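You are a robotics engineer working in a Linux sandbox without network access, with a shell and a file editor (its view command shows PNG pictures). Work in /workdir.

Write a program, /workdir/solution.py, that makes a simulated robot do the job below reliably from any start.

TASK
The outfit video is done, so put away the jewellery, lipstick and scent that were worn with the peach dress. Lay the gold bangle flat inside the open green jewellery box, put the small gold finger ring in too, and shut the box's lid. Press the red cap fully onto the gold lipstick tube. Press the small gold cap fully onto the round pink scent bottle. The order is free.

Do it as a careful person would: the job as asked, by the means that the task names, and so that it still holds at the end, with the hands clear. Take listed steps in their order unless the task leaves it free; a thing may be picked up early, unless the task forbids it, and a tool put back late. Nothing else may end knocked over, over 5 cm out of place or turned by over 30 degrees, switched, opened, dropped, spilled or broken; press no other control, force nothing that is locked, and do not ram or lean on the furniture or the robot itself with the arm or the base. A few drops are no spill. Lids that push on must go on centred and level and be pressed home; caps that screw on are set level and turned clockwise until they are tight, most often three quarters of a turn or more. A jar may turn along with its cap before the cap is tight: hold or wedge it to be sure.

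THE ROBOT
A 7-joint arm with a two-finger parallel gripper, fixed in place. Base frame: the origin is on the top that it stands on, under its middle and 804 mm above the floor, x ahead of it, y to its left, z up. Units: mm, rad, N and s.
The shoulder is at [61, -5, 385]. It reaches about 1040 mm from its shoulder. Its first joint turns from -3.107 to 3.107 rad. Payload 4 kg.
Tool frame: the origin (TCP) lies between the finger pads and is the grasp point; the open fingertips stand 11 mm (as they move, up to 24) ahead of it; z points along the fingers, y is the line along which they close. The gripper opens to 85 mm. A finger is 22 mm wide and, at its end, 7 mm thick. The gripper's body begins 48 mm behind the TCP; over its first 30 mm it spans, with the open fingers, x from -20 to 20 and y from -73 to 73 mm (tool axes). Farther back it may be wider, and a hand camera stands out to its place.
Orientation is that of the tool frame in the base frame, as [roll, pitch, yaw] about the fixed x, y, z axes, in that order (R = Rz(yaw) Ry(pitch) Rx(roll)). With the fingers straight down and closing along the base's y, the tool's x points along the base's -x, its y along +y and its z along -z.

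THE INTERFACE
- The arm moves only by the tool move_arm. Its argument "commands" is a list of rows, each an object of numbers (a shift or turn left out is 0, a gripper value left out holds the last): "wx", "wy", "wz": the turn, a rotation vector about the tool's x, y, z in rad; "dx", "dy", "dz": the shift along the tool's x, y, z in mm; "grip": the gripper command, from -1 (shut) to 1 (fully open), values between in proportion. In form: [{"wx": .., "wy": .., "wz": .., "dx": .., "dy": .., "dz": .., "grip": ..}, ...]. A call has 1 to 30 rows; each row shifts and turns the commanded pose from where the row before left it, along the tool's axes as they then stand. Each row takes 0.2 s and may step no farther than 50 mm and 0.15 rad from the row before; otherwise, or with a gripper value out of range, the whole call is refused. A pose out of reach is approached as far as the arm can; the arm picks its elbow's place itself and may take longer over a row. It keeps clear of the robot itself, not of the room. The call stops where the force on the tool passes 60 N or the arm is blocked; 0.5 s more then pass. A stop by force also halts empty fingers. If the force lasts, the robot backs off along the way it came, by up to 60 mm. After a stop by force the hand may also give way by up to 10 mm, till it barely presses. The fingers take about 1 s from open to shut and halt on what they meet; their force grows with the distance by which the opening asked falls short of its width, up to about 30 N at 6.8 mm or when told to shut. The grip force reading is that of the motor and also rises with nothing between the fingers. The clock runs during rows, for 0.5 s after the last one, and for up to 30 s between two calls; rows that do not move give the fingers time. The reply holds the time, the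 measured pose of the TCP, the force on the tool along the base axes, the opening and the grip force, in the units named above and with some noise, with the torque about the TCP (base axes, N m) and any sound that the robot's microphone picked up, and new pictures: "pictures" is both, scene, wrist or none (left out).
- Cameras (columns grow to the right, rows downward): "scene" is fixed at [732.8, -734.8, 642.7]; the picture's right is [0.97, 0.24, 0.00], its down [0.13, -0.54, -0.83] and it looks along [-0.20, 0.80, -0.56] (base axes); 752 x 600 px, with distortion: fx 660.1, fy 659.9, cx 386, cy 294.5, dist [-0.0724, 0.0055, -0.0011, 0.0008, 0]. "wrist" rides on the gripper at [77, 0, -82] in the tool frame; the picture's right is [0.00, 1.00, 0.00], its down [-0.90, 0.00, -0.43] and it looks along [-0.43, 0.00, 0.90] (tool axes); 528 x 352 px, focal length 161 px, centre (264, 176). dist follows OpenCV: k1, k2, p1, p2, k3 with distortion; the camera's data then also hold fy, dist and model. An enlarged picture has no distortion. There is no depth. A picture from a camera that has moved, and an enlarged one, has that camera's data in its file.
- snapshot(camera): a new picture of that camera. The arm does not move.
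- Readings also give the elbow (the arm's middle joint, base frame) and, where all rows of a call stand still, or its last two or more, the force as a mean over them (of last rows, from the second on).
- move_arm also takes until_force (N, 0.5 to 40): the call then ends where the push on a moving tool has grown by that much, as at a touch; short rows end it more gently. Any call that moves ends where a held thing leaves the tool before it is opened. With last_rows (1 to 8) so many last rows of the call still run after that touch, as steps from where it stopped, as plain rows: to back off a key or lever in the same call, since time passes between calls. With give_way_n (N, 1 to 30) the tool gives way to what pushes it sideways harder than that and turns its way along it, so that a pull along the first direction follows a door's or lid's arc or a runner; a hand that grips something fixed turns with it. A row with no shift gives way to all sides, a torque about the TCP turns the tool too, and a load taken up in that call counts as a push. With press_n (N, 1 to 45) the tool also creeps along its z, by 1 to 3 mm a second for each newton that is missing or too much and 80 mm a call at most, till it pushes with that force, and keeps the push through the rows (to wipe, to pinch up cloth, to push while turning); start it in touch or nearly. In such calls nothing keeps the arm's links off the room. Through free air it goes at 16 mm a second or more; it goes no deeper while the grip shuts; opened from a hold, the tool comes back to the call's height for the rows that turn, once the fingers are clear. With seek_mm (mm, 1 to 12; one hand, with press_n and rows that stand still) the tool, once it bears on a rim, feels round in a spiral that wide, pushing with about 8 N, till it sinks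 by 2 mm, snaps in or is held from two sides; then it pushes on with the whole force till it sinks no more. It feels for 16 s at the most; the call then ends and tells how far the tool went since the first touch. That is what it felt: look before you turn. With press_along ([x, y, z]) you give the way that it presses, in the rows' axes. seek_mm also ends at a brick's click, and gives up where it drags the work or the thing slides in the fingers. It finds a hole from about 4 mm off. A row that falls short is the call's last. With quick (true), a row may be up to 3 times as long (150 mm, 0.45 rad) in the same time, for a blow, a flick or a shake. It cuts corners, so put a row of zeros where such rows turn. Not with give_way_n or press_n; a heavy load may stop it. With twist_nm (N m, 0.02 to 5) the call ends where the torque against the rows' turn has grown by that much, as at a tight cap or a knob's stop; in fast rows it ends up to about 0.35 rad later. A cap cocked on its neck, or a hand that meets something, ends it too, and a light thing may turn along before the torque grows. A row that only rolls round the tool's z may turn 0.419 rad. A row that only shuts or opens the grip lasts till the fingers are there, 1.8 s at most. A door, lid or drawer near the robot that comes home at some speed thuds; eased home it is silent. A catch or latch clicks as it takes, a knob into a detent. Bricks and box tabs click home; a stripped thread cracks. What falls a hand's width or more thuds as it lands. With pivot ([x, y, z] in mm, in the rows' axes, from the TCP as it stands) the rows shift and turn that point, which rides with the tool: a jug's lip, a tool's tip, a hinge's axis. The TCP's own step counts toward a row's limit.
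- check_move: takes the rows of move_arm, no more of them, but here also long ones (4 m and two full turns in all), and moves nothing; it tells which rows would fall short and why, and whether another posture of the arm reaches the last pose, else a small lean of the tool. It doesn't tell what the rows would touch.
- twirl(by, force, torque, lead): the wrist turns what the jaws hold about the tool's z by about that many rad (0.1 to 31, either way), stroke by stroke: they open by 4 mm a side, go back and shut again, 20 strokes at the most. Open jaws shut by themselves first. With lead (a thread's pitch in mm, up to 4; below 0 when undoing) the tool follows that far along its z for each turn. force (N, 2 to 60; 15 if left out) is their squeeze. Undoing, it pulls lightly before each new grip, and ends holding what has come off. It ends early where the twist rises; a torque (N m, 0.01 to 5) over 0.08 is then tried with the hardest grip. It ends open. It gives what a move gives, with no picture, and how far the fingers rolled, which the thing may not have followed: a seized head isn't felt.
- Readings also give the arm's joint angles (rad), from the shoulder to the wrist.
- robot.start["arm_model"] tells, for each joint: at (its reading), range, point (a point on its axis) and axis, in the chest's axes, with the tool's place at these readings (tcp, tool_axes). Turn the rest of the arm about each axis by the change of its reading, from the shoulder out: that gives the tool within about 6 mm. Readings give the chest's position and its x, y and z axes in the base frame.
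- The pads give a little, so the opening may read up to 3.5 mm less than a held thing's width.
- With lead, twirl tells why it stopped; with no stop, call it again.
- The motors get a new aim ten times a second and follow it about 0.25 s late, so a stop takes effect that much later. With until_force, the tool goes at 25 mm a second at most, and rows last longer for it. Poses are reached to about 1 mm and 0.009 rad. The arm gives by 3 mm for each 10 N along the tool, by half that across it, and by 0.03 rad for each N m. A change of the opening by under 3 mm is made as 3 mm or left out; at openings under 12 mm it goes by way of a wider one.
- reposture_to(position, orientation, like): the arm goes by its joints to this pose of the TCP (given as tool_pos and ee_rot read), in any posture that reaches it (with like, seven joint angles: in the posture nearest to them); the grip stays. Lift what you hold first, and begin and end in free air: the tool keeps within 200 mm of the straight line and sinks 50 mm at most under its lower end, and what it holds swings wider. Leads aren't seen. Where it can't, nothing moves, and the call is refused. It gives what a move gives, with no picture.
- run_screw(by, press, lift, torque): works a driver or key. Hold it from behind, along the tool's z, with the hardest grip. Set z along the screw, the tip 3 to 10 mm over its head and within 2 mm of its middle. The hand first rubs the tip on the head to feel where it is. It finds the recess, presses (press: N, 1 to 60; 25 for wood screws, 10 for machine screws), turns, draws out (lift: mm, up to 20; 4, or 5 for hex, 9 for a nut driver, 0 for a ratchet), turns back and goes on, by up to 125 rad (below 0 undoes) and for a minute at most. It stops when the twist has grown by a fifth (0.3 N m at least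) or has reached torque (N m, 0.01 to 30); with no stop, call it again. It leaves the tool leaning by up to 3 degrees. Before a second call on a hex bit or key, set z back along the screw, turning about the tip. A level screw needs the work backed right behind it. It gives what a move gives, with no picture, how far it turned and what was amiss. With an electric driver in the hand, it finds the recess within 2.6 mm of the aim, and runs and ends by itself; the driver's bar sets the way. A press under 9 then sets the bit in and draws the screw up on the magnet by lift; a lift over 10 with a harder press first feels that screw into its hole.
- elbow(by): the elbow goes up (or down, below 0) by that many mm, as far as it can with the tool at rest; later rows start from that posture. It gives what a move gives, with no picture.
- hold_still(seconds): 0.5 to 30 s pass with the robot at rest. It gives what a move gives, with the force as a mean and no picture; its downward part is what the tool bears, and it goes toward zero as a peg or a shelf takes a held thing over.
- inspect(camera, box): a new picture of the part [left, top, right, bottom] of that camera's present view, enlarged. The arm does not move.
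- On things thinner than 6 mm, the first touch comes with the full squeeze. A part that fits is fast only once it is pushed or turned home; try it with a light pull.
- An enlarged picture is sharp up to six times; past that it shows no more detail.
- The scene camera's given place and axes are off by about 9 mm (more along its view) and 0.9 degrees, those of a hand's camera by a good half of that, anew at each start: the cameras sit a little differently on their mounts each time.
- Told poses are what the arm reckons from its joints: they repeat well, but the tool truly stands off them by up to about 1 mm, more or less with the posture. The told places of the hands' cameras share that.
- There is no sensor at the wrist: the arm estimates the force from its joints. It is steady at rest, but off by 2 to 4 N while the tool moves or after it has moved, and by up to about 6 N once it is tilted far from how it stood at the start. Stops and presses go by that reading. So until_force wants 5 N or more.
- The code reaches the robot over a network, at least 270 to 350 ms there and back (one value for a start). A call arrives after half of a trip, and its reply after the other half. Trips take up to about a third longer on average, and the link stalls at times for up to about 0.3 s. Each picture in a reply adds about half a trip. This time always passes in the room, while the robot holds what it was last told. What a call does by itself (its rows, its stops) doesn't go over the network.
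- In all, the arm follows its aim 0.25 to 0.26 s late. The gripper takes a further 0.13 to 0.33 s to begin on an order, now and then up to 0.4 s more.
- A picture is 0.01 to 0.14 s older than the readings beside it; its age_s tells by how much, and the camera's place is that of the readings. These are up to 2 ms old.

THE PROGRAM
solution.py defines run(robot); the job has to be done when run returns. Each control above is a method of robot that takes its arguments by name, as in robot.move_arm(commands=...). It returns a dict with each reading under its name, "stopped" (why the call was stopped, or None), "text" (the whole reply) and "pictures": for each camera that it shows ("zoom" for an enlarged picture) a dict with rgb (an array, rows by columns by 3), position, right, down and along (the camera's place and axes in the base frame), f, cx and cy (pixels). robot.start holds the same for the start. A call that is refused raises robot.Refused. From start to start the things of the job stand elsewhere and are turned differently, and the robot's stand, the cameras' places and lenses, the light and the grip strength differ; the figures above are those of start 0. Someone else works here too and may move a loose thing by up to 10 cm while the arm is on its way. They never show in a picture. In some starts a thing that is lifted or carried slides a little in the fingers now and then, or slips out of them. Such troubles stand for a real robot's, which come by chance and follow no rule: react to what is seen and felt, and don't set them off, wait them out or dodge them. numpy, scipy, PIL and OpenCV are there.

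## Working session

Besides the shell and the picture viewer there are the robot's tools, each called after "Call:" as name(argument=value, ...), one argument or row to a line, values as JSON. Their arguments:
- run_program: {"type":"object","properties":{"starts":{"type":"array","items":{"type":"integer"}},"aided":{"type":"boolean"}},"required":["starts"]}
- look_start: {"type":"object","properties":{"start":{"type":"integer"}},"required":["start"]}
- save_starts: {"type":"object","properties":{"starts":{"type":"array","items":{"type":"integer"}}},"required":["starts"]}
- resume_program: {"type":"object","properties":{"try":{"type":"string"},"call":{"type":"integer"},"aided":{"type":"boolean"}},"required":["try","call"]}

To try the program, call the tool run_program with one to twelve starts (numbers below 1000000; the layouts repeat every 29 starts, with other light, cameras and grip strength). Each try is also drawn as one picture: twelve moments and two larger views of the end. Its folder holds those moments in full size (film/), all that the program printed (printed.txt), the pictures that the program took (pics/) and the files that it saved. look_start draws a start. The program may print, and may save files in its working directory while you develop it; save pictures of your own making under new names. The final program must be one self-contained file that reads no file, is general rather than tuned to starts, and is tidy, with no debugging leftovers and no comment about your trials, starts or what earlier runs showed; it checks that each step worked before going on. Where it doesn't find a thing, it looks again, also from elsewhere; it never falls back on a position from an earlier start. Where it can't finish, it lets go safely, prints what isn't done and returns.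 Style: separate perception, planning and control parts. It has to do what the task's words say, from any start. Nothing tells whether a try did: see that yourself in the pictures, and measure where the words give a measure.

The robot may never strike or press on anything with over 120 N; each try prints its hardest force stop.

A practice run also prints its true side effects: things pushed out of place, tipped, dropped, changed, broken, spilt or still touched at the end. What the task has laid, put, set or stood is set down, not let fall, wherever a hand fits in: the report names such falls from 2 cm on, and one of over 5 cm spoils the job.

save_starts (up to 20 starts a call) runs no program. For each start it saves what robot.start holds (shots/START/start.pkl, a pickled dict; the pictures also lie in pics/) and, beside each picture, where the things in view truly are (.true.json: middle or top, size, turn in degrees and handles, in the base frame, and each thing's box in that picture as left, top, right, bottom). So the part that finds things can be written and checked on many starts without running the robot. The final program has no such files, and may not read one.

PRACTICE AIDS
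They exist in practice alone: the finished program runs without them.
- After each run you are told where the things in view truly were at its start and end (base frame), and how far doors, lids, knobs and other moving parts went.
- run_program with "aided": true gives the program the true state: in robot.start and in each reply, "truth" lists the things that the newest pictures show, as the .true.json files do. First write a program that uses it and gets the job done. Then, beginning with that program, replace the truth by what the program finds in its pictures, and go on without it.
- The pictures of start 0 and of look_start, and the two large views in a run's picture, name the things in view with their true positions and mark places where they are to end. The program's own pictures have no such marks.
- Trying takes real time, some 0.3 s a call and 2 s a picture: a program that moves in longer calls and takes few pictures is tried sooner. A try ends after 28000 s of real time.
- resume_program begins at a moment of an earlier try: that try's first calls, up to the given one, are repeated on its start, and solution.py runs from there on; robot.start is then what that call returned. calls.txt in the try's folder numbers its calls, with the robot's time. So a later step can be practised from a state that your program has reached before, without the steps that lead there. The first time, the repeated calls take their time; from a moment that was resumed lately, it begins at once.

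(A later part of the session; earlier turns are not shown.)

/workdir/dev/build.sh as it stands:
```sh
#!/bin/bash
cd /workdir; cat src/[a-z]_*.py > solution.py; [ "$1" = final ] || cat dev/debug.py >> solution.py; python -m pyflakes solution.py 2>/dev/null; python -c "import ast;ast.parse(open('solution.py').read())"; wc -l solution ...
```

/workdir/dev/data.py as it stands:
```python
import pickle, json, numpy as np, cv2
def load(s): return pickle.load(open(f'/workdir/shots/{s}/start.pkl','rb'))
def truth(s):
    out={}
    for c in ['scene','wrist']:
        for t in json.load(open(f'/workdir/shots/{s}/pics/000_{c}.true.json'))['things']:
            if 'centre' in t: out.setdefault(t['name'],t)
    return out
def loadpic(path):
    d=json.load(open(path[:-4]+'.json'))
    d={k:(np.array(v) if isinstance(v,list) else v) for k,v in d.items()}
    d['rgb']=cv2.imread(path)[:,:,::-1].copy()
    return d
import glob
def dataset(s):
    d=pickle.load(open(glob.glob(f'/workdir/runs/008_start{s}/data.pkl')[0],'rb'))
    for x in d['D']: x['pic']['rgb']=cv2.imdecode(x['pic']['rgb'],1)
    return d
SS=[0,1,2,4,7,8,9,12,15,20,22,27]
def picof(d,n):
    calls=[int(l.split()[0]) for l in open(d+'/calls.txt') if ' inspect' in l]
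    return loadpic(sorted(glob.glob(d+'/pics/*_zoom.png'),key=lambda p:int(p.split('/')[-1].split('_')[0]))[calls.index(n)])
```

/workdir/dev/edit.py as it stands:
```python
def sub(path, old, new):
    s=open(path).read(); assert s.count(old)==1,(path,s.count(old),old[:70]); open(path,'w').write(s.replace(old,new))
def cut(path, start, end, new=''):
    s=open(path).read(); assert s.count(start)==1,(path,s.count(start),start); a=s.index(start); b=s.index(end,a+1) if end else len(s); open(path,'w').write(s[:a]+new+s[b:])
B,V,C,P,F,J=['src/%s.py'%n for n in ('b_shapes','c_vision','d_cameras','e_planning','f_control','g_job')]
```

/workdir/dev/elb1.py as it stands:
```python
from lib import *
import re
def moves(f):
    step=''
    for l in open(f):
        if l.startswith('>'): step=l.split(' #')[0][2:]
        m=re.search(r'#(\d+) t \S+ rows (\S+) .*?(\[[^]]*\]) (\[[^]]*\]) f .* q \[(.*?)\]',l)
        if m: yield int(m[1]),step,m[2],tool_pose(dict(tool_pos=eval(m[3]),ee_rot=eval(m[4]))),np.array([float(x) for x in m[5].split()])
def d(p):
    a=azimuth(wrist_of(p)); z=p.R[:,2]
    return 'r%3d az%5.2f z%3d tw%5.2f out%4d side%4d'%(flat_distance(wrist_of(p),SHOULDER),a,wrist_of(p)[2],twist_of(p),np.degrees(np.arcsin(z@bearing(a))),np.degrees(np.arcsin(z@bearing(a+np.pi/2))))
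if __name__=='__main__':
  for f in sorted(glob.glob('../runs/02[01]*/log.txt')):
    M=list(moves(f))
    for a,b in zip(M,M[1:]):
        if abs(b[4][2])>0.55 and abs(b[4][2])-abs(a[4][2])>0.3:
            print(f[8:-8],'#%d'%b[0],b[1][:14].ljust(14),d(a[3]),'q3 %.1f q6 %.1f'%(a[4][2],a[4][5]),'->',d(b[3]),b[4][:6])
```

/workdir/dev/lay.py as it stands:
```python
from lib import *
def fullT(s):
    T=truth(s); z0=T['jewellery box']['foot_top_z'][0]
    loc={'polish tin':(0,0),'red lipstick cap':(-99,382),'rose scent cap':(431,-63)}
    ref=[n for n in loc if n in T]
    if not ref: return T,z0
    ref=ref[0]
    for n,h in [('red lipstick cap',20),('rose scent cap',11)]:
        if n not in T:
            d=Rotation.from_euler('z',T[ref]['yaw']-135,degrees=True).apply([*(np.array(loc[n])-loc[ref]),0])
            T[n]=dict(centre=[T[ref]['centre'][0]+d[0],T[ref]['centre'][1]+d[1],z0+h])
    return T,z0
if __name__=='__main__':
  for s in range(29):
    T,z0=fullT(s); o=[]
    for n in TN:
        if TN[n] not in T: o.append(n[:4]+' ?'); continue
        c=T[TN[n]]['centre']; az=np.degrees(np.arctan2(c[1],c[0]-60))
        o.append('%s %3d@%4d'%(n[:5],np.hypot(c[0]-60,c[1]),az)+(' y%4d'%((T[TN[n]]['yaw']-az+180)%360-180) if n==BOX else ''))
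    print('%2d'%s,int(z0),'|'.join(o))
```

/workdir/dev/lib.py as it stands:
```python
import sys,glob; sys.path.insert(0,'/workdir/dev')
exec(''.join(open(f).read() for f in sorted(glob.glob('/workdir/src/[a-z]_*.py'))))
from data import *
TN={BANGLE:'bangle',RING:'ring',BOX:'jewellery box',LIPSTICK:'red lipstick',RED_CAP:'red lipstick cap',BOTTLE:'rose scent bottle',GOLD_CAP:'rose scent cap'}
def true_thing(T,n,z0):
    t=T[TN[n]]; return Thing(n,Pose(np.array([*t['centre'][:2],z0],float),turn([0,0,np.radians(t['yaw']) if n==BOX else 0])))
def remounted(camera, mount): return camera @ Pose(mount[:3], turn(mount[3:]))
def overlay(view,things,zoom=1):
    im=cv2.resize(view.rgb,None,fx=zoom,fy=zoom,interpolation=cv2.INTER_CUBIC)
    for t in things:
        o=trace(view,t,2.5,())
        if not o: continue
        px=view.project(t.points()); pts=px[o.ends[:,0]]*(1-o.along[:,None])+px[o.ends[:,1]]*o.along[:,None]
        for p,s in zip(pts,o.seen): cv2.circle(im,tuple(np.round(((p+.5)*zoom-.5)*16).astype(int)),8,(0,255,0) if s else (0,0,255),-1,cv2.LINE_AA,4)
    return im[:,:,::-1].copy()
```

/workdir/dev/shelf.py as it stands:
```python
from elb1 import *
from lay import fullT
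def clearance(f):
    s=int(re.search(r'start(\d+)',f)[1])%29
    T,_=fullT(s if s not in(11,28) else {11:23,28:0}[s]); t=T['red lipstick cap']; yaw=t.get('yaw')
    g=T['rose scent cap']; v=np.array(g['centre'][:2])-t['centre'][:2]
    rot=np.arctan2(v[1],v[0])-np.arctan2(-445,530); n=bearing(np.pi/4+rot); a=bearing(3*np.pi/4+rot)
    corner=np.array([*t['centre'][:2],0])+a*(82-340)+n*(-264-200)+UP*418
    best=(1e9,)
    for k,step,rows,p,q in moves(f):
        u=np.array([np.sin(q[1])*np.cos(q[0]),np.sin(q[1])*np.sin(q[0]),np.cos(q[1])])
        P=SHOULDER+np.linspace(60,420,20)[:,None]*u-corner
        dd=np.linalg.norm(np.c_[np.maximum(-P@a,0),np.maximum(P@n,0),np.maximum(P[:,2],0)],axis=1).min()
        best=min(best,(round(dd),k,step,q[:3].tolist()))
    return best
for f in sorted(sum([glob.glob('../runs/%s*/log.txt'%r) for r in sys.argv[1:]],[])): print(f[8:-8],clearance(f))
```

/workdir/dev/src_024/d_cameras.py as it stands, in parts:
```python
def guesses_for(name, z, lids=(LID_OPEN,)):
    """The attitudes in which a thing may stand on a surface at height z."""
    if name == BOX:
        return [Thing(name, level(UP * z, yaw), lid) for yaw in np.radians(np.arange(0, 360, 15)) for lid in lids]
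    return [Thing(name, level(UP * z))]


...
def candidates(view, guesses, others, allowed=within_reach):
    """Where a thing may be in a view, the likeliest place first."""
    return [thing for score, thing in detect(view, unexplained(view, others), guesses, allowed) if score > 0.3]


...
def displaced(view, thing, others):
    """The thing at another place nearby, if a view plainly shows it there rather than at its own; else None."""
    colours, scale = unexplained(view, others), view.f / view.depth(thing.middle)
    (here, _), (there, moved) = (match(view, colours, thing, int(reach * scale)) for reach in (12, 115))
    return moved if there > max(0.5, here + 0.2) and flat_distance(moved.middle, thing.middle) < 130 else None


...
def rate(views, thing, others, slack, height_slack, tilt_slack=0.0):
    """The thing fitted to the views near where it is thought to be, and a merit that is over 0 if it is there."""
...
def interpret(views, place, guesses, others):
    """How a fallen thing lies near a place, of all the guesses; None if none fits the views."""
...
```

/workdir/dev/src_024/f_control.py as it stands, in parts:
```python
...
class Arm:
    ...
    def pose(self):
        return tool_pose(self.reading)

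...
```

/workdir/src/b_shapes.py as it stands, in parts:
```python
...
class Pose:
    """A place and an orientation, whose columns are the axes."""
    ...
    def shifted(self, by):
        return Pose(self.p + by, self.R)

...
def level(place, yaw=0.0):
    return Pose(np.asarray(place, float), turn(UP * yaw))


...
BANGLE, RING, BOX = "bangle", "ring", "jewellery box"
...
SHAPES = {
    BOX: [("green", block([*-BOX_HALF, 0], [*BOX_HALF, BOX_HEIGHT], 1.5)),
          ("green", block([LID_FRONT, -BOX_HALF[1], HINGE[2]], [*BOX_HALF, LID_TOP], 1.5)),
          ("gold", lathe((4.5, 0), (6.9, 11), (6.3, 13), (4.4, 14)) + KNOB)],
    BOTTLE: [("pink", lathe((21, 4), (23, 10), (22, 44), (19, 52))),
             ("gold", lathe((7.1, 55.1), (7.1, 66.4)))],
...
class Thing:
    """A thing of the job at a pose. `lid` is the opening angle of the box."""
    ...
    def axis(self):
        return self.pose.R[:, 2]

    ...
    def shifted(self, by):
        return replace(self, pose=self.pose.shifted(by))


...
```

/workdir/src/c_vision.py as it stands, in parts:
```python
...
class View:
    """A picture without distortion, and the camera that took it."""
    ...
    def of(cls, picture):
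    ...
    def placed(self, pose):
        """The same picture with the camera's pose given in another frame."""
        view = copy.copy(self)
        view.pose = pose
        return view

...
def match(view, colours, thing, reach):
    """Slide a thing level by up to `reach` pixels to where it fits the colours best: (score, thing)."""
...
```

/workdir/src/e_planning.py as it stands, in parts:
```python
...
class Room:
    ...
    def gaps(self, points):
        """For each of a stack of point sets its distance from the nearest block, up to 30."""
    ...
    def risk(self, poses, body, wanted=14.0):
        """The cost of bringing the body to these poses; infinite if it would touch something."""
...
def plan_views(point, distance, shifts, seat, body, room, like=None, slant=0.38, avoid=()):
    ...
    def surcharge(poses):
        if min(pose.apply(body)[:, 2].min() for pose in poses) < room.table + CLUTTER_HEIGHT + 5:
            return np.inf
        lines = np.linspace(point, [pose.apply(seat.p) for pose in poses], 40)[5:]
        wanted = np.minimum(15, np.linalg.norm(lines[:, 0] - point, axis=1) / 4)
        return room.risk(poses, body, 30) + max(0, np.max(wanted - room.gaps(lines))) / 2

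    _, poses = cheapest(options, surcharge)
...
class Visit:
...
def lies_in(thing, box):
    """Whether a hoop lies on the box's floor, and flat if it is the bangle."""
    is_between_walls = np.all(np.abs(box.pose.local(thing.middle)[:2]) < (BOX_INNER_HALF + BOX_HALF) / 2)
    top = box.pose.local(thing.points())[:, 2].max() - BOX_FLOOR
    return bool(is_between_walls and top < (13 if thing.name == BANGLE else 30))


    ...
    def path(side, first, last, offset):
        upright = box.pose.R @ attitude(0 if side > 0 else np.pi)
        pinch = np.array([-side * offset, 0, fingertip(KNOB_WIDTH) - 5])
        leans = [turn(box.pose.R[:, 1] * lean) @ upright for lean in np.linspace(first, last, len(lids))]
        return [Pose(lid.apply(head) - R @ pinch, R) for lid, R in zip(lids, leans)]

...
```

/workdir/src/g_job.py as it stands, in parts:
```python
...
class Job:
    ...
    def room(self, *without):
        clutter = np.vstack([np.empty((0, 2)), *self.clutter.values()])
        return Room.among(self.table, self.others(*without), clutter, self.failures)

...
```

```bash
cd /workdir/dev && cat > conf1.py <<'E'
from lib import *
import re,json,sys
from multiprocessing import Pool
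def load(d,n):
    f=sorted(glob.glob(d+'/pics/*_zoom.png'))
    return f
def job(d):
    L=open(d+'/log.txt').read().split('\n'); out=[]
    calls=[l for l in open(d+'/calls.txt')]
    mz=[float(re.match(r'mount \[(.*?)\]',l)[1].split()[2]) for l in L if l.startswith('mount')][-1]
    zooms=sorted(glob.glob(d+'/pics/*_zoom.png'))
    insp=[int(l.split()[0].strip(':.')) for l in calls if 'inspect' in l]
    seen=set()
    for l in L:
        if l.startswith('> calibrate'): break
        m=re.match(r'\s+#(\d+) fit (.*?) 1 sup (\S+) \[(.*?)\] moved \[(.*?)\] rot \[(.*?)\]',l)
        if not m or m[2] in seen: continue
        seen.add(m[2]); f=zooms[insp.index(int(m[1]))]
        pic=json.load(open(f[:-4]+'.json')); pic['rgb']=cv2.imread(f)[:,:,::-1].copy(); v=View.of(pic)
        p=np.array(m[4].split(),float)-np.array(m[5].split(),float)
        res=[]
        for want in (-20,-12,0,12,20):
            w=v.placed(v.pose.shifted(v.pose.R[:,2]*(mz-want)))
            if m[2]==BOX:
                c=candidates(w,guesses_for(BOX,0),[]); t=c[0]
            else: t=Thing(m[2],level(p))
            res.append([round(rate([w],t,[],6,s)[0],2) for s in (2,15)])
        out.append((m[2],res))
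    return d,out
if __name__=='__main__':
    R=Pool(8).map(job,sorted(glob.glob('/workdir/runs/024_start*')+glob.glob('/workdir/runs/023_start*')))
    for n in SHAPES:
        a=np.array([r for d,o in R for k,r in o if k==n]); print(n,len(a),'min tight',a[:,:,0].min(0),'min loose',a[:,:,1].min(0),'median loose',np.median(a[:,:,1],0).round(2))
E
head -5 ../runs/024_start110/calls.txt; nproc; export OMP_NUM_THREADS=1; time python conf1.py
```

```text
1 0.2 s inspect
2 0.7 s inspect
3 1.2 s inspect
4 1.8 s inspect
5 14.4 s move_arm
2
jewellery box 24 min tight [-0.04  0.04  0.26  0.2   0.17] min loose [0.28 0.28 0.28 0.23 0.23] median loose [0.4  0.4  0.4  0.39 0.39]
scent bottle 24 min tight [-0.84  0.54  0.62  0.47  0.37] min loose [0.54 0.58 0.62 0.61 0.57] median loose [0.7  0.74 0.8  0.84 0.84]
lipstick 24 min tight [-0.11  0.5   0.87  0.8   0.48] min loose [0.77 0.82 0.87 0.88 0.79] median loose [0.86 0.9  0.96 0.98 0.97]
red cap 24 min tight [-0.21  0.08  0.63  0.65  0.29] min loose [0.57 0.61 0.63 0.67 0.7 ] median loose [0.78 0.82 0.87 0.92 0.94]
bangle 24 min tight [-1.09  0.25  0.8   0.57 -0.5 ] min loose [0.28 0.46 0.79 0.6  0.34] median loose [0.43 0.66 0.96 0.82 0.59]
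gold cap 24 min tight [-0.3   0.03  1.03  1.06  0.17] min loose [0.71 0.96 1.04 1.07 0.95] median loose [0.96 1.02 1.08 1.11 1.06]
ring 24 min tight [-0.7  -0.78 -0.75 -0.54 -0.71] min loose [-0.64 -0.73 -0.72 -0.2  -0.63] median loose [0.8  0.92 1.05 1.04 0.96]
real	4m49.530s
user	9m16.736s
sys	0m4.428s
```

```bash
cd /workdir/dev && cat > int1.py <<'E'
from lib import *
import pickle,sys
for f in sys.argv[1:]:
    vs,place,name,gs,os_,truth=pickle.load(open(f,'rb'))
    views=[View(rgb,Pose(p,R),ff,c) for rgb,p,R,ff,c in vs]
    t=interpret(views,place,[Thing(name,Pose(p,R)) for p,R in gs],[Thing(n,Pose(p,R),lid) for n,p,R,lid in os_])
    box=[Thing(n,Pose(p,R),lid) for n,p,R,lid in os_ if n==BOX]
    print(f[-26:],name,len(views),t and ((t.middle-truth[0]['centre']).round(1),np.degrees(np.arccos(abs(t.axis[2]))).round(),truth[0].get('tilt'),box and lies_in(t,box[0])))
    if len(sys.argv)<8: cv2.imwrite('/tmp/i_%s.png'%f[-7:-4],np.hstack([overlay(v,[t] if t else []) for v in views]))
E
export OMP_NUM_THREADS=1; python int1.py ../runs/024_start103/i1[3-7]*.pkl; python - <<'E'
import cv2,numpy as np
a=[cv2.imread('/tmp/i_%s.png'%n) for n in ('140','159')]; b=[cv2.imread('/tmp/i_%s.png'%n) for n in ('134','153')]
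cv2.imwrite('/tmp/m.png',np.vstack([np.hstack([cv2.resize(x,(528,352)),cv2.resize(y,(1056,352))]) for x,y in zip(b,a)]))
E
```

```text
runs/024_start103/i134.pkl ring 1 (array([ 0.7,  0.9, -3.5]), np.float64(64.0), 65, True)
runs/024_start103/i140.pkl ring 2 None
runs/024_start103/i153.pkl ring 1 (array([ 0.2,  0.6, -3.9]), np.float64(64.0), 65, True)
runs/024_start103/i159.pkl ring 2 None
runs/024_start103/i167.pkl ring 1 (array([-0.8,  0.4, -5.2]), np.float64(65.0), 65, True)
runs/024_start103/i174.pkl ring 2 None
```

View /tmp/m.png

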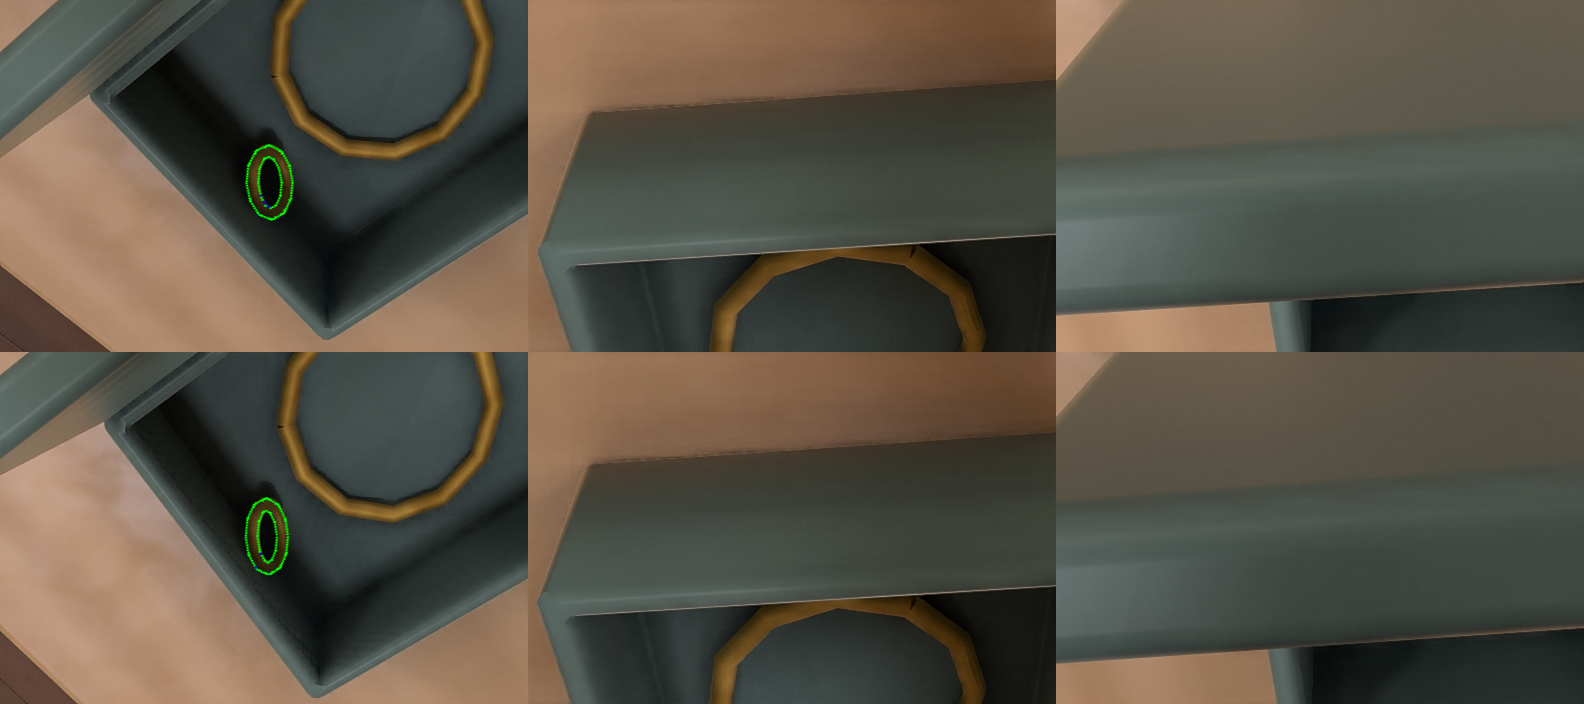

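```bash
cd /workdir && python - <<'E'
import sys; sys.path.insert(0,'dev')
from edit import *
sub(P,'''        return room.risk(poses, body, 30) + max(0, np.max(wanted - room.gaps(lines))) / 2
''','''        return room.risk(poses, body, 30) + 8 * max(0, 1 - np.min(room.gaps(lines) / wanted)) ** 2
''')
E
dev/build.sh; python - <<'E'
import glob,re,collections,numpy as np
S=collections.defaultdict(list)
for f in sorted(glob.glob('/workdir/runs/024_start*/log.txt')):
    for l in open(f):
        m=re.match(r'\s+#(\d+) watch (.*?) here (\S+) off (\S+) there (\S+) off (\S+)',l)
        if m: S[m[2]].append((float(m[3]),float(m[5]),float(m[6]),f.split('/')[-2][-3:],int(m[1])))
for k,v in S.items():
    a=np.array([x[:3] for x in v]); print(k,len(v),'here',np.percentile(a[:,0],[0,5,25,50,100]).round(2))
    print('   ',sorted([x for x in v if x[2]>15 and x[1]>x[0]+0.05],key=lambda x:-x[1])[:10])
E
```

```text
2085 solution.py
jewellery box 612 here [0.16 0.4  0.63 0.76 0.92]
    [(0.28, 0.36, 84.0, '102', 268)]
scent bottle 612 here [0.   0.16 0.36 0.43 0.77]
    [(0.31, 0.37, 43.0, '104', 292), (0.0, 0.08, 133.0, '102', 78)]
lipstick 612 here [0.   0.13 0.34 0.57 0.77]
    [(0.56, 0.72, 22.0, '110', 770), (0.53, 0.7, 22.0, '110', 365), (0.53, 0.7, 22.0, '110', 384), (0.57, 0.69, 20.0, '110', 346), (0.56, 0.68, 20.0, '110', 596), (0.55, 0.68, 20.0, '110', 609), (0.56, 0.68, 20.0, '110', 622), (0.55, 0.68, 20.0, '110', 635), (0.56, 0.68, 20.0, '110', 672), (0.56, 0.68, 20.0, '110', 682)]
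red cap 601 here [0.   0.05 0.21 0.65 0.7 ]
    []
```

```bash
cd /workdir && python - <<'E'
import sys; sys.path.insert(0,'dev')
from edit import *
sub(C,'there > max(0.5, here + 0.2)','there > max(0.36, here + 0.22)')
E
dev/build.sh
```

```text
2085 solution.py
```

Call:
run_program(
  starts=[103,110,112,113,114,115,116,117,118,119,120,121],
  aided=true,
)

```text
start 103: the program ran to its end; ended at 533 s after 325 calls; force stops 0; side effects: ring was let fall 4 cm into its place; picture: runs/025_start103/film.png
truly, at the start (base frame, mm): bangle middle [612.0, -212.0, -1.0], turned -43.0 degrees; jewellery box top [400.0, -10.0, 2.0], turned -49.0 degrees; ring middle [595.0, -71.0, -2.0], turned 77.0 degrees; jewellery box middle [400.0, -10.0, 21.0], turned -49.0 degrees; jewellery box lid middle [446.0, -62.0, 105.0], turned to 100.0 degrees (shut 0.0, open 100.0); red lipstick middle [301.0, 98.0, 28.0], turned -5.0 degrees; rose scent bottle middle [687.0, -342.0, 31.0], turned -99.0 degrees; red lipstick cap middle [240.0, 212.0, 16.0], turned 135.0 degrees
truly, at the end (base frame, mm): jewellery box middle [401.0, -11.0, 21.0], turned -49.0 degrees; jewellery box lid middle [398.0, -8.0, 52.0], turned to -0.0 degrees (shut 0.0, open 100.0); red lipstick middle [300.0, 98.0, 28.0], turned -4.0 degrees; rose scent bottle middle [687.0, -343.0, 31.0], turned -99.0 degrees; rose scent cap middle [687.0, -343.0, 63.0], turned 166.0 degrees; right yoke tassel cord middle [662.0, -626.0, 1.0]; second bench drawer middle [767.0, -424.0, -131.0], slid to 0.0 (shut 0.0, open 340.0); polish lid middle [339.0, -170.0, 11.0], turned 135.0 degrees; right neck tassel cord middle [629.0, -694.0, 1.0]; left neck tassel cord middle [592.0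, -716.0, 1.0]; polish dauber middle [283.0, -99.0, 33.0], turned 135.0 degrees; shoe brush middle [230.0, -194.0, 16.0], turned 140.0 degrees; third bench drawer middle [410.0, -67.0, -131.0], slid to -0.0 (shut 0.0, open 340.0); left yoke tassel cord middle [529.0, -752.0, 1.0]
truly, parts that move: jewellery box lid turns from 0 (shut) to 100 (open) degrees: 100 at the start, 0 to 100 on the way, -0 at the end; second bench drawer slides from 0 (shut) to 340 (open) mm: 0 at the start, 0 to 0 on the way, 0 at the end; third bench drawer slides from 0 (shut) to 340 (open) mm: -0 at the start, -0 to -0 on the way, -0 at the end; fourth bench drawer slides from 0 (shut) to 340 (open) mm: 0 at the start, 0 to 0 on the way, 0 at the end
Setback: the ring slipped out.
All done.

start 110: the program ran to its end; ended at 586 s after 368 calls; force stops 0; side effects: none; picture: runs/025_start110/film.png
truly, at the start (base frame, mm): bangle middle [800.0, -108.0, -1.0], turned 161.0 degrees; jewellery box top [560.0, 62.0, 2.0], turned 147.0 degrees; ring middle [713.0, -23.0, -2.0], turned 84.0 degrees; jewellery box middle [560.0, 62.0, 21.0], turned 147.0 degrees; jewellery box lid middle [502.0, 100.0, 105.0], turned to 100.0 degrees (shut 0.0, open 100.0); red lipstick middle [448.0, 258.0, 28.0], turned 34.0 degrees; rose scent bottle middle [648.0, -187.0, 31.0], turned 137.0 degrees; red lipstick cap middle [346.0, 247.0, 16.0], turned 135.0 degrees
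truly, at the end (base frame, mm): jewellery box middle [560.0, 64.0, 21.0], turned 147.0 degrees; jewellery box lid middle [563.0, 62.0, 52.0], turned to -0.0 degrees (shut 0.0, open 100.0); red lipstick middle [448.0, 258.0, 28.0], turned 35.0 degrees; rose scent bottle middle [650.0, -187.0, 31.0], turned 138.0 degrees; rose scent cap middle [650.0, -187.0, 63.0], turned 61.0 degrees; polish lid middle [445.0, -134.0, 11.0], turned 135.0 degrees; polish dauber middle [389.0, -64.0, 33.0], turned 135.0 degrees; polish tin middle [445.0, -134.0, 4.0], turned 135.0 degrees; shoe brush middle [336.0, -159.0, 16.0], turned 140.0 degrees; boot lace end middle [244.0, -377.0, 177.0]
truly, parts that move: jewellery box lid turns from 0 (shut) to 100 (open) degrees: 100 at the start, -0 to 100 on the way, -0 at the end; third bench drawer slides from 0 (shut) to 340 (open) mm: -0 at the start, -0 to -0 on the way, -0 at the end; fourth bench drawer slides from 0 (shut) to 340 (open) mm: 0 at the start, 0 to 0 on the way, 0 at the end
Setback: the arm stopped in row 19: the held thing left the tool; the commanded pose is now the measured one.
Setback: the arm stopped in row 9: the held thing left the tool; the commanded pose is now the measured one.
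All done.

start 112: the program ran to its end; ended at 583 s after 340 calls; force stops 0; side effects: none; picture: runs/025_start112/film.png
truly, at the start (base frame, mm): bangle middle [635.0, -76.0, -1.0], turned 65.0 degrees; jewellery box top [452.0, -5.0, 2.0], turned -131.0 degrees; ring middle [595.0, -1.0, -2.0], turned -88.0 degrees; jewellery box middle [452.0, -5.0, 21.0], turned -131.0 degrees; jewellery box lid middle [406.0, -57.0, 105.0], turned to 100.0 degrees (shut 0.0, open 100.0); red lipstick middle [520.0, 81.0, 28.0], turned -147.0 degrees; rose scent bottle middle [617.0, -213.0, 31.0], turned 29.0 degrees; polish dauber middle [354.0, -99.0, 33.0], turned 135.0 degrees; polish lid middle [410.0, -170.0, 11.0], turned 135.0 degrees; polish tin middle [410.0, -170.0, 4.0], turned 135.0 degrees; red lipstick cap middle [311.0, 212.0, 16.0], turned 135.0 degrees; shoe brush middle [301.0, -194.0, 16.0], turned 140.0 degrees
truly, at the end (base frame, mm): jewellery box middle [450.0, -8.0, 21.0], turned -131.0 degrees; jewellery box lid middle [453.0, -5.0, 52.0], turned to -0.0 degrees (shut 0.0, open 100.0); red lipstick middle [519.0, 82.0, 28.0], turned -147.0 degrees; rose scent bottle middle [710.0, -244.0, 31.0], turned 33.0 degrees; polish lid middle [410.0, -170.0, 11.0], turned 135.0 degrees; rose scent cap middle [710.0, -244.0, 63.0], turned 81.0 degrees; polish tin middle [410.0, -170.0, 4.0], turned 135.0 degrees; polish dauber middle [354.0, -99.0, 33.0], turned 135.0 degrees; red lipstick cap middle [519.0, 82.0, 45.0], turned 24.0 degrees; shoe brush middle [301.0, -194.0, 16.0], turned 140.0 degrees
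truly, parts that move: jewellery box lid turns from 0 (shut) to 100 (open) degrees: 100 at the start, -0 to 100 on the way, -0 at the end; third bench drawer slides from 0 (shut) to 340 (open) mm: -0 at the start, -0 to -0 on the way, -0 at the end; second bench drawer slides from 0 (shut) to 340 (open) mm: 0 at the start, 0 to 0 on the way, 0 at the end; fourth bench drawer slides from 0 (shut) to 340 (open) mm: 0 at the start, 0 to 0 on the way, 0 at the end
Setback: the arm stopped in row 5: the held thing left the tool; the commanded pose is now the measured one.
All done.

start 113: the program ran to its end; ended at 480 s after 299 calls; force stops 0; side effects: none; picture: runs/025_start113/film.png
truly, at the start (base frame, mm): bangle middle [612.0, 2.0, -1.0], turned -47.0 degrees; jewellery box top [467.0, -11.0, 2.0], turned -133.0 degrees; ring middle [504.0, 93.0, -2.0], turned -38.0 degrees; jewellery box middle [467.0, -11.0, 21.0], turned -133.0 degrees; jewellery box lid middle [419.0, -62.0, 105.0], turned to 100.0 degrees (shut 0.0, open 100.0); red lipstick middle [447.0, 198.0, 28.0], turned -162.0 degrees; rose scent bottle middle [919.0, -303.0, 31.0], turned -116.0 degrees; boot lace end middle [209.0, -412.0, 177.0]; boot lace end middle [154.0, -357.0, 177.0]; boot lace end middle [135.0, -331.0, 177.0]; laced boot middle [192.0, -377.0, 114.0], turned -135.0 degrees; glass spray middle [42.0, -339.0, 553.0], turned 135.0 degrees; shoe brush middle [301.0, -194.0, 16.0], turned 140.0 degrees; polish lid middle [410.0, -170.0, 11.0], turned 135.0 degrees; polish tin middle [410.0, -170.0, 4.0], turned 135.0 degrees; laced boot middle [114.0, -292.0, 114.0], turned -135.0 degrees
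truly, at the end (base frame, mm): jewellery box middle [465.0, -12.0, 21.0], turned -133.0 degrees; jewellery box lid middle [468.0, -10.0, 52.0], turned to -0.0 degrees (shut 0.0, open 100.0); red lipstick middle [447.0, 198.0, 28.0], turned -162.0 degrees; rose scent bottle middle [919.0, -303.0, 31.0], turned -116.0 degrees; rose scent cap middle [919.0, -303.0, 63.0], turned 165.0 degrees; second bench drawer middle [838.0, -424.0, -131.0], slid to 0.0 (shut 0.0, open 340.0); right yoke tassel cord middle [733.0, -626.0, 1.0]; right neck tassel cord middle [700.0, -694.0, 1.0]
truly, parts that move: jewellery box lid turns from 0 (shut) to 100 (open) degrees: 100 at the start, -0 to 100 on the way, -0 at the end; second bench drawer slides from 0 (shut) to 340 (open) mm: 0 at the start, 0 to 0 on the way, 0 at the end; third bench drawer slides from 0 (shut) to 340 (open) mm: -0 at the start, -0 to -0 on the way, -0 at the end
All done.

start 114: the program ran to its end; ended at 540 s after 337 calls; force stops 0; side effects: none; picture: runs/025_start114/film.png
truly, at the start (base frame, mm): bangle middle [788.0, -87.0, -1.0], turned -142.0 degrees; jewellery box top [525.0, 33.0, 2.0], turned 152.0 degrees; ring middle [675.0, 4.0, -2.0], turned -170.0 degrees; jewellery box middle [525.0, 33.0, 21.0], turned 152.0 degrees; jewellery box lid middle [463.0, 65.0, 105.0], turned to 100.0 degrees (shut 0.0, open 100.0); red lipstick middle [474.0, 188.0, 28.0], turned 77.0 degrees; rose scent bottle middle [846.0, -317.0, 31.0], turned 5.0 degrees; red lipstick cap middle [382.0, 212.0, 16.0], turned 135.0 degrees; polish dauber middle [424.0, -99.0, 33.0], turned 135.0 degrees
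truly, at the end (base frame, mm): jewellery box middle [523.0, 33.0, 21.0], turned 152.0 degrees; jewellery box lid middle [527.0, 31.0, 52.0], turned to -0.0 degrees (shut 0.0, open 100.0); red lipstick middle [473.0, 188.0, 28.0], turned 77.0 degrees; rose scent bottle middle [846.0, -317.0, 31.0], turned 5.0 degrees; rose scent cap middle [846.0, -317.0, 63.0], turned 120.0 degrees; second bench drawer middle [908.0, -424.0, -131.0], slid to 0.0 (shut 0.0, open 340.0); polish lid middle [481.0, -170.0, 11.0], turned 135.0 degrees; polish tin middle [481.0, -170.0, 4.0], turned 135.0 degrees; right yoke tassel cord middle [804.0, -626.0, 1.0]; third bench drawer middle [551.0, -67.0, -131.0], slid to -0.0 (shut 0.0, open 340.0); polish dauber middle [424.0, -99.0, 33.0], turned 135.0 degrees; shoe brush middle [371.0, -194.0, 16.0], turned 140.0 degrees; right neck tassel cord middle [770.0, -694.0, 1.0]
truly, parts that move: jewellery box lid turns from 0 (shut) to 100 (open) degrees: 100 at the start, 0 to 100 on the way, -0 at the end; second bench drawer slides from 0 (shut) to 340 (open) mm: 0 at the start, 0 to 0 on the way, 0 at the end; third bench drawer slides from 0 (shut) to 340 (open) mm: -0 at the start, -0 to -0 on the way, -0 at the end; fourth bench drawer slides from 0 (shut) to 340 (open) mm: 0 at the start, 0 to 0 on the way, 0 at the end
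Setback: the arm stopped in row 1: the held thing left the tool; the commanded pose is now the measured one.
All done.

start 115: the program ran to its end; ended at 515 s after 296 calls; force stops 0; side effects: none; picture: runs/025_start115/film.png
truly, at the start (base frame, mm): bangle middle [672.0, -175.0, -1.0], turned -77.0 degrees; jewellery box top [383.0, 66.0, 2.0], turned 6.0 degrees; ring middle [665.0, -57.0, -2.0], turned -58.0 degrees; jewellery box middle [383.0, 66.0, 21.0], turned 6.0 degrees; jewellery box lid middle [452.0, 73.0, 105.0], turned to 100.0 degrees (shut 0.0, open 100.0); red lipstick middle [339.0, 279.0, 28.0], turned 150.0 degrees; rose scent bottle middle [757.0, -330.0, 31.0], turned 165.0 degrees; red lipstick cap middle [311.0, 212.0, 16.0], turned 135.0 degrees; polish dauber middle [354.0, -99.0, 33.0], turned 135.0 degrees; polish lid middle [410.0, -170.0, 11.0], turned 135.0 degrees
truly, at the end (base frame, mm): jewellery box middle [383.0, 66.0, 21.0], turned 6.0 degrees; jewellery box lid middle [379.0, 65.0, 52.0], turned to -0.0 degrees (shut 0.0, open 100.0); red lipstick middle [340.0, 279.0, 28.0], turned 150.0 degrees; rose scent bottle middle [757.0, -330.0, 31.0], turned 166.0 degrees; rose scent cap middle [757.0, -330.0, 63.0], turned 120.0 degrees; second bench drawer middle [838.0, -424.0, -131.0], slid to 0.0 (shut 0.0, open 340.0); right yoke tassel cord middle [733.0, -626.0, 1.0]; polish lid middle [410.0, -170.0, 11.0], turned 135.0 degrees; polish tin middle [410.0, -170.0, 4.0], turned 135.0 degrees; right neck tassel cord middle [700.0, -694.0, 1.0]; left neck tassel cord middle [663.0, -716.0, 1.0]; polish dauber middle [354.0, -99.0, 33.0], turned 135.0 degrees; shoe brush middle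 [301.0, -194.0, 16.0], turned 140.0 degrees; third bench drawer middle [481.0, -67.0, -131.0], slid to -0.0 (shut 0.0, open 340.0)
truly, parts that move: jewellery box lid turns from 0 (shut) to 100 (open) degrees: 100 at the start, -0 to 100 on the way, -0 at the end; third bench drawer slides from 0 (shut) to 340 (open) mm: -0 at the start, -0 to -0 on the way, -0 at the end; second bench drawer slides from 0 (shut) to 340 (open) mm: 0 at the start, 0 to 0 on the way, 0 at the end; fourth bench drawer slides from 0 (shut) to 340 (open) mm: 0 at the start, 0 to 0 on the way, 0 at the end
All done.

start 116: the program ran to its end; ended at 523 s after 325 calls; force stops 0; side effects: none; picture: runs/025_start116/film.png
truly, at the start (base frame, mm): bangle middle [687.0, -231.0, -1.0], turned -5.0 degrees; jewellery box top [503.0, 96.0, 2.0], turned 60.0 degrees; ring middle [634.0, -17.0, -2.0], turned 100.0 degrees; jewellery box middle [503.0, 96.0, 21.0], turned 60.0 degrees; jewellery box lid middle [539.0, 156.0, 105.0], turned to 100.0 degrees (shut 0.0, open 100.0); red lipstick middle [321.0, 288.0, 28.0], turned -140.0 degrees; rose scent bottle middle [798.0, -158.0, 31.0], turned 97.0 degrees; polish lid middle [410.0, -170.0, 11.0], turned 135.0 degrees; polish tin middle [410.0, -170.0, 4.0], turned 135.0 degrees; polish dauber middle [354.0, -99.0, 33.0], turned 135.0 degrees; shoe brush middle [301.0, -194.0, 16.0], turned 140.0 degrees; rose scent cap middle [841.0, -233.0, 7.0], turned 135.0 degrees; boot lace end middle [209.0, -412.0, 177.0]
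truly, at the end (base frame, mm): jewellery box middle [504.0, 97.0, 21.0], turned 60.0 degrees; jewellery box lid middle [502.0, 94.0, 52.0], turned to -0.0 degrees (shut 0.0, open 100.0); rose scent bottle middle [740.0, -205.0, 31.0], turned 99.0 degrees; rose scent cap middle [740.0, -205.0, 63.0], turned 75.0 degrees; polish lid middle [410.0, -170.0, 11.0], turned 135.0 degrees; polish tin middle [410.0, -170.0, 4.0], turned 135.0 degrees; polish dauber middle [354.0, -99.0, 33.0], turned 135.0 degrees; shoe brush middle [301.0, -194.0, 16.0], turned 140.0 degrees
truly, parts that move: jewellery box lid turns from 0 (shut) to 100 (open) degrees: 100 at the start, 0 to 100 on the way, -0 at the end; third bench drawer slides from 0 (shut) to 340 (open) mm: -0 at the start, -0 to -0 on the way, -0 at the end
Setback: the scent bottle is not where it was.
All done.

start 117: the program ran to its end; ended at 473 s after 292 calls; force stops 0; side effects: none; picture: runs/025_start117/film.png
truly, at the start (base frame, mm): bangle middle [536.0, 410.0, -1.0], turned -122.0 degrees; jewellery box top [333.0, 341.0, 2.0], turned -122.0 degrees; ring middle [484.0, 188.0, -2.0], turned 117.0 degrees; jewellery box middle [333.0, 341.0, 21.0], turned -122.0 degrees; jewellery box lid middle [296.0, 282.0, 105.0], turned to 100.0 degrees (shut 0.0, open 100.0); red lipstick middle [291.0, 190.0, 28.0], turned 135.0 degrees; rose scent bottle middle [830.0, 419.0, 31.0], turned -76.0 degrees; polish lid middle [360.0, 120.0, 11.0], turned 180.0 degrees; polish dauber middle [270.0, 130.0, 33.0], turned 180.0 degrees; polish tin middle [360.0, 120.0, 4.0], turned 180.0 degrees; shoe brush middle [300.0, 25.0, 16.0], turned -175.0 degrees
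truly, at the end (base frame, mm): jewellery box middle [331.0, 339.0, 21.0], turned -122.0 degrees; jewellery box lid middle [333.0, 342.0, 52.0], turned to -0.0 degrees (shut 0.0, open 100.0); red lipstick middle [291.0, 189.0, 28.0], turned 135.0 degrees; rose scent bottle middle [831.0, 420.0, 31.0], turned -75.0 degrees; rose scent cap middle [831.0, 420.0, 63.0], turned -135.0 degrees; second bench drawer middle [843.0, 242.0, -131.0], slid to 0.0 (shut 0.0, open 340.0); right yoke tassel cord middle [911.0, 25.0, 1.0]; right neck tassel cord middle [935.0, -46.0, 1.0]
truly, parts that move: jewellery box lid turns from 0 (shut) to 100 (open) degrees: 100 at the start, -0 to 100 on the way, -0 at the end; second bench drawer slides from 0 (shut) to 340 (open) mm: 0 at the start, 0 to 0 on the way, 0 at the end; third bench drawer slides from 0 (shut) to 340 (open) mm: -0 at the start, -0 to -0 on the way, -0 at the end; fourth bench drawer slides from 0 (shut) to 340 (open) mm: 0 at the start, 0 to 0 on the way, 0 at the end
All done.

start 118: the program ran to its end; ended at 511 s after 297 calls; force stops 0; side effects: none; picture: runs/025_start118/film.png
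truly, at the start (base frame, mm): bangle middle [572.0, 360.0, -1.0], turned 118.0 degrees; jewellery box top [336.0, 370.0, 2.0], turned 123.0 degrees; ring middle [515.0, 241.0, -2.0], turned 119.0 degrees; jewellery box middle [336.0, 370.0, 21.0], turned 123.0 degrees; jewellery box lid middle [298.0, 428.0, 105.0], turned to 100.0 degrees (shut 0.0, open 100.0); red lipstick middle [158.0, 281.0, 28.0], turned -177.0 degrees; rose scent bottle middle [727.0, 418.0, 31.0], turned -114.0 degrees; boot lace end middle [489.0, -194.0, 177.0]; boot lace end middle [411.0, -194.0, 177.0]; boot lace end middle [379.0, -189.0, 177.0]; boot lace end middle [301.0, -189.0, 177.0]; laced boot middle [453.0, -181.0, 114.0], turned -90.0 degrees; shoe brush middle [400.0, 25.0, 16.0], turned -175.0 degrees; laced boot middle [337.0, -176.0, 114.0], turned -90.0 degrees; polish lid middle [460.0, 120.0, 11.0], turned 180.0 degrees; polish dauber middle [370.0, 130.0, 33.0], turned 180.0 degrees
truly, at the end (base frame, mm): jewellery box middle [336.0, 372.0, 21.0], turned 124.0 degrees; jewellery box lid middle [338.0, 369.0, 52.0], turned to -0.0 degrees (shut 0.0, open 100.0); red lipstick middle [158.0, 281.0, 28.0], turned -177.0 degrees; rose scent bottle middle [727.0, 418.0, 31.0], turned -114.0 degrees; polish dauber middle [370.0, 130.0, 33.0], turned 180.0 degrees; polish lid middle [460.0, 120.0, 11.0], turned 180.0 degrees; polish tin middle [460.0, 120.0, 4.0], turned 180.0 degrees; rose scent cap middle [727.0, 418.0, 63.0], turned 165.0 degrees; shoe brush middle [400.0, 25.0, 16.0], turned -175.0 degrees; red lipstick cap middle [158.0, 281.0, 45.0], turned 105.0 degrees
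truly, parts that move: jewellery box lid turns from 0 (shut) to 100 (open) degrees: 100 at the start, -0 to 100 on the way, -0 at the end; third bench drawer slides from 0 (shut) to 340 (open) mm: -0 at the start, -0 to -0 on the way, -0 at the end; second bench drawer slides from 0 (shut) to 340 (open) mm: 0 at the start, 0 to 0 on the way, 0 at the end
All done.

start 119: the program ran to its end; ended at 501 s after 335 calls; force stops 0; side effects: none; picture: runs/025_start119/film.png
truly, at the start (base frame, mm): bangle middle [600.0, -210.0, -1.0], turned 110.0 degrees; jewellery box top [394.0, 52.0, 2.0], turned 105.0 degrees; ring middle [529.0, 23.0, -2.0], turned -54.0 degrees; jewellery box middle [394.0, 52.0, 21.0], turned 105.0 degrees; jewellery box lid middle [376.0, 119.0, 105.0], turned to 100.0 degrees (shut 0.0, open 100.0); red lipstick middle [293.0, 221.0, 28.0], turned 133.0 degrees; rose scent bottle middle [914.0, -327.0, 31.0], turned -179.0 degrees; boot lace end middle [138.0, -412.0, 177.0]; polish lid middle [339.0, -170.0, 11.0], turned 135.0 degrees; polish tin middle [339.0, -170.0, 4.0], turned 135.0 degrees; boot lace end middle [83.0, -357.0, 177.0]; shoe brush middle [230.0, -194.0, 16.0], turned 140.0 degrees; boot lace end middle [64.0, -331.0, 177.0]; polish dauber middle [283.0, -99.0, 33.0], turned 135.0 degrees; laced boot middle [121.0, -377.0, 114.0], turned -135.0 degrees; boot lace end middle [9.0, -275.0, 177.0]
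truly, at the end (base frame, mm): jewellery box middle [393.0, 54.0, 21.0], turned 105.0 degrees; jewellery box lid middle [394.0, 50.0, 52.0], turned to -0.0 degrees (shut 0.0, open 100.0); red lipstick middle [293.0, 221.0, 28.0], turned 133.0 degrees; rose scent bottle middle [914.0, -328.0, 31.0], turned -178.0 degrees; rose scent cap middle [914.0, -328.0, 63.0], turned -168.0 degrees; second bench drawer middle [767.0, -424.0, -131.0], slid to 0.0 (shut 0.0, open 340.0); right yoke tassel cord middle [662.0, -626.0, 1.0]; right neck tassel cord middle [629.0, -694.0, 1.0]
truly, parts that move: jewellery box lid turns from 0 (shut) to 100 (open) degrees: 100 at the start, -0 to 100 on the way, -0 at the end; second bench drawer slides from 0 (shut) to 340 (open) mm: 0 at the start, 0 to 0 on the way, 0 at the end; third bench drawer slides from 0 (shut) to 340 (open) mm: -0 at the start, -0 to -0 on the way, -0 at the end; fourth bench drawer slides from 0 (shut) to 340 (open) mm: 0 at the start, 0 to 0 on the way, 0 at the end
All done.

start 120: the program ran to its end; ended at 473 s after 292 calls; force stops 0; side effects: none; picture: runs/025_start120/film.png
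truly, at the start (base frame, mm): bangle middle [805.0, -76.0, -1.0], turned 124.0 degrees; jewellery box top [645.0, -100.0, 2.0], turned -138.0 degrees; ring middle [705.0, -19.0, -2.0], turned 168.0 degrees; jewellery box middle [645.0, -100.0, 21.0], turned -138.0 degrees; jewellery box lid middle [593.0, -147.0, 105.0], turned to 100.0 degrees (shut 0.0, open 100.0); red lipstick middle [297.0, 250.0, 28.0], turned 95.0 degrees; rose scent bottle middle [873.0, -308.0, 31.0], turned 80.0 degrees; polish dauber middle [389.0, -64.0, 33.0], turned 135.0 degrees; polish lid middle [445.0, -134.0, 11.0], turned 135.0 degrees; polish tin middle [445.0, -134.0, 4.0], turned 135.0 degrees; shoe brush middle [336.0, -159.0, 16.0], turned 140.0 degrees; boot lace end middle [170.0, -295.0, 177.0]; boot lace end middle [189.0, -321.0, 177.0]; boot lace end middle [115.0, -240.0, 177.0]
truly, at the end (base frame, mm): jewellery box middle [644.0, -102.0, 21.0], turned -138.0 degrees; jewellery box lid middle [647.0, -99.0, 52.0], turned to -0.0 degrees (shut 0.0, open 100.0); red lipstick middle [297.0, 250.0, 28.0], turned 95.0 degrees; rose scent bottle middle [873.0, -309.0, 31.0], turned 80.0 degrees; rose scent cap middle [873.0, -309.0, 63.0], turned 150.0 degrees; second bench drawer middle [873.0, -389.0, -131.0], slid to 0.0 (shut 0.0, open 340.0); right yoke tassel cord middle [768.0, -590.0, 1.0]; right neck tassel cord middle [735.0, -658.0, 1.0]; left neck tassel cord middle [698.0, -681.0, 1.0]; polish lid middle [445.0, -134.0, 11.0], turned 135.0 degrees; polish tin middle [445.0, -134.0, 4.0], turned 135.0 degrees; left yoke tassel cord middle [635.0, -717.0, 1.0]
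truly, parts that move: jewellery box lid turns from 0 (shut) to 100 (open) degrees: 100 at the start, -0 to 100 on the way, -0 at the end; second bench drawer slides from 0 (shut) to 340 (open) mm: 0 at the start, 0 to 0 on the way, 0 at the end; third bench drawer slides from 0 (shut) to 340 (open) mm: -0 at the start, -0 to -0 on the way, -0 at the end; fourth bench drawer slides from 0 (shut) to 340 (open) mm: 0 at the start, 0 to 0 on the way, 0 at the end
All done.

start 121: the program ran to its end; ended at 478 s after 299 calls; force stops 0; side effects: none; picture: runs/025_start121/film.png
truly, at the start (base frame, mm): bangle middle [662.0, -235.0, -1.0], turned -37.0 degrees; jewellery box top [617.0, 25.0, 2.0], turned 40.0 degrees; ring middle [680.0, -129.0, -2.0], turned 36.0 degrees; jewellery box middle [617.0, 25.0, 21.0], turned 40.0 degrees; jewellery box lid middle [670.0, 70.0, 105.0], turned to 100.0 degrees (shut 0.0, open 100.0); red lipstick middle [404.0, 260.0, 28.0], turned -77.0 degrees; rose scent bottle middle [776.0, -242.0, 31.0], turned 35.0 degrees; red lipstick cap middle [311.0, 212.0, 16.0], turned 135.0 degrees; polish dauber middle [354.0, -99.0, 33.0], turned 135.0 degrees; polish lid middle [410.0, -170.0, 11.0], turned 135.0 degrees; polish tin middle [410.0, -170.0, 4.0], turned 135.0 degrees
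truly, at the end (base frame, mm): jewellery box middle [618.0, 27.0, 21.0], turned 40.0 degrees; jewellery box lid middle [615.0, 24.0, 52.0], turned to -0.0 degrees (shut 0.0, open 100.0); red lipstick middle [404.0, 260.0, 28.0], turned -77.0 degrees; rose scent bottle middle [776.0, -242.0, 31.0], turned 35.0 degrees; rose scent cap middle [776.0, -242.0, 63.0], turned 120.0 degrees; polish lid middle [410.0, -170.0, 11.0], turned 135.0 degrees; polish tin middle [410.0, -170.0, 4.0], turned 135.0 degrees; polish dauber middle [354.0, -99.0, 33.0], turned 135.0 degrees; shoe brush middle [301.0, -194.0, 16.0], turned 140.0 degrees; right yoke tassel cord middle [733.0, -626.0, 1.0]
truly, parts that move: jewellery box lid turns from 0 (shut) to 100 (open) degrees: 100 at the start, -0 to 100 on the way, -0 at the end; third bench drawer slides from 0 (shut) to 340 (open) mm: -0 at the start, -0 to -0 on the way, -0 at the end; fourth bench drawer slides from 0 (shut) to 340 (open) mm: 0 at the start, 0 to 0 on the way, 0 at the end
All done.
```

```bash
cd /workdir && grep -E "ALARM|CRASH|SETBACK|TRUTH" runs/025*/log.txt | sed 's/runs\/025_start//; s/\/log.txt//' | cut -c1-170 | grep -v "< search\|< bring\|< stow\|< cap \|< put_on" | head -70; cd dev; export OMP_NUM_THREADS=1; python shelf.py 025 | tail -14
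```

```text
103:< set_down SETBACK the ring slipped out
110:   #235 TRUTH bangle [569.0, 75.0, 5.0] (#234) -> [574.0, 74.0, 5.0] tilt 0
110:   #235 TRUTH ring [571.0, 75.0, 4.0] (#234) -> [575.0, 74.0, 4.0] tilt 180
110:   #235 TRUTH jewellery box [560.0, 63.0, 21.0] (#234) -> [564.0, 61.0, 21.0] tilt 0
110:   #236 TRUTH bangle [574.0, 74.0, 5.0] (#235) -> [570.0, 76.0, 5.0] tilt 0
110:   #236 TRUTH ring [575.0, 74.0, 4.0] (#235) -> [571.0, 76.0, 4.0] tilt 180
110:   #236 TRUTH jewellery box [564.0, 61.0, 21.0] (#235) -> [560.0, 63.0, 21.0] tilt 0
112:   #282 TRUTH rose scent bottle [617.0, -213.0, 31.0] (#281) -> [710.0, -245.0, 31.0] tilt 0
112:   #300 watch scent bottle here 0.00 off 17 there 0.43 off 91 ALARM [ 702.86 -245.62   31.1 ]
114:   #156 TRUTH ring [670.0, -4.0, -2.0] (#155) -> [670.0, -7.0, -2.0] tilt 1
116:   #262 TRUTH rose scent bottle [798.0, -158.0, 31.0] (#261) -> [766.0, -184.0, 31.0] tilt 0
116:   #263 TRUTH rose scent bottle [766.0, -184.0, 31.0] (#262) -> [740.0, -205.0, 31.0] tilt 0
116:< measure SETBACK the scent bottle is not where it was
116:   #266 watch scent bottle here 0.00 off 18 there 0.64 off 73 ALARM [ 742.07 -204.86   29.43]
117:   #165 TRUTH bangle [320.0, 348.0, 5.0] (#164) -> [318.0, 346.0, 5.0] tilt 0
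117:   #165 TRUTH ring [320.0, 352.0, 4.0] (#164) -> [318.0, 350.0, 4.0] tilt 0
117:   #165 TRUTH jewellery box [333.0, 341.0, 21.0] (#164) -> [331.0, 339.0, 21.0] tilt 0
119:   #121 TRUTH ring [529.0, 23.0, -2.0] (#120) -> [532.0, 22.0, -1.0] tilt 1
119:   #132 TRUTH ring [406.0, 51.0, 6.0] (#131) -> [406.0, 50.0, 4.0] tilt 0
025_start103 (198, 147, 'withdraw', [1.4, 0.2, 1.7])
025_start110 (102, 186, 'measure ring', [-0.4, 0.7, -0.1])
025_start112 (137, 1, 'withdraw', [-0.8, 0.6, -1.3])
025_start113 (123, 54, 'withdraw', [-1.2, 0.6, -1.4])
025_start114 (95, 51, 'calibrate', [-0.6, 0.8, -0.4])
025_start115 (143, 140, 'withdraw', [-0.6, 0.4, -1.1])
025_start116 (140, 52, 'calibrate', [-0.7, 0.7, -0.5])
025_start117 (127, 50, 'calibrate', [-0.5, 0.6, -0.6])
025_start118 (102, 1, 'withdraw', [-0.9, 0.7, -1.4])
025_start119 (167, 54, 'withdraw', [-1.3, 0.6, -1.3])
025_start120 (84, 1, 'withdraw', [-0.9, 0.7, -1.5])
025_start121 (139, 8, 'search jewellery box', [0.1, -0.0, 0.0])
```

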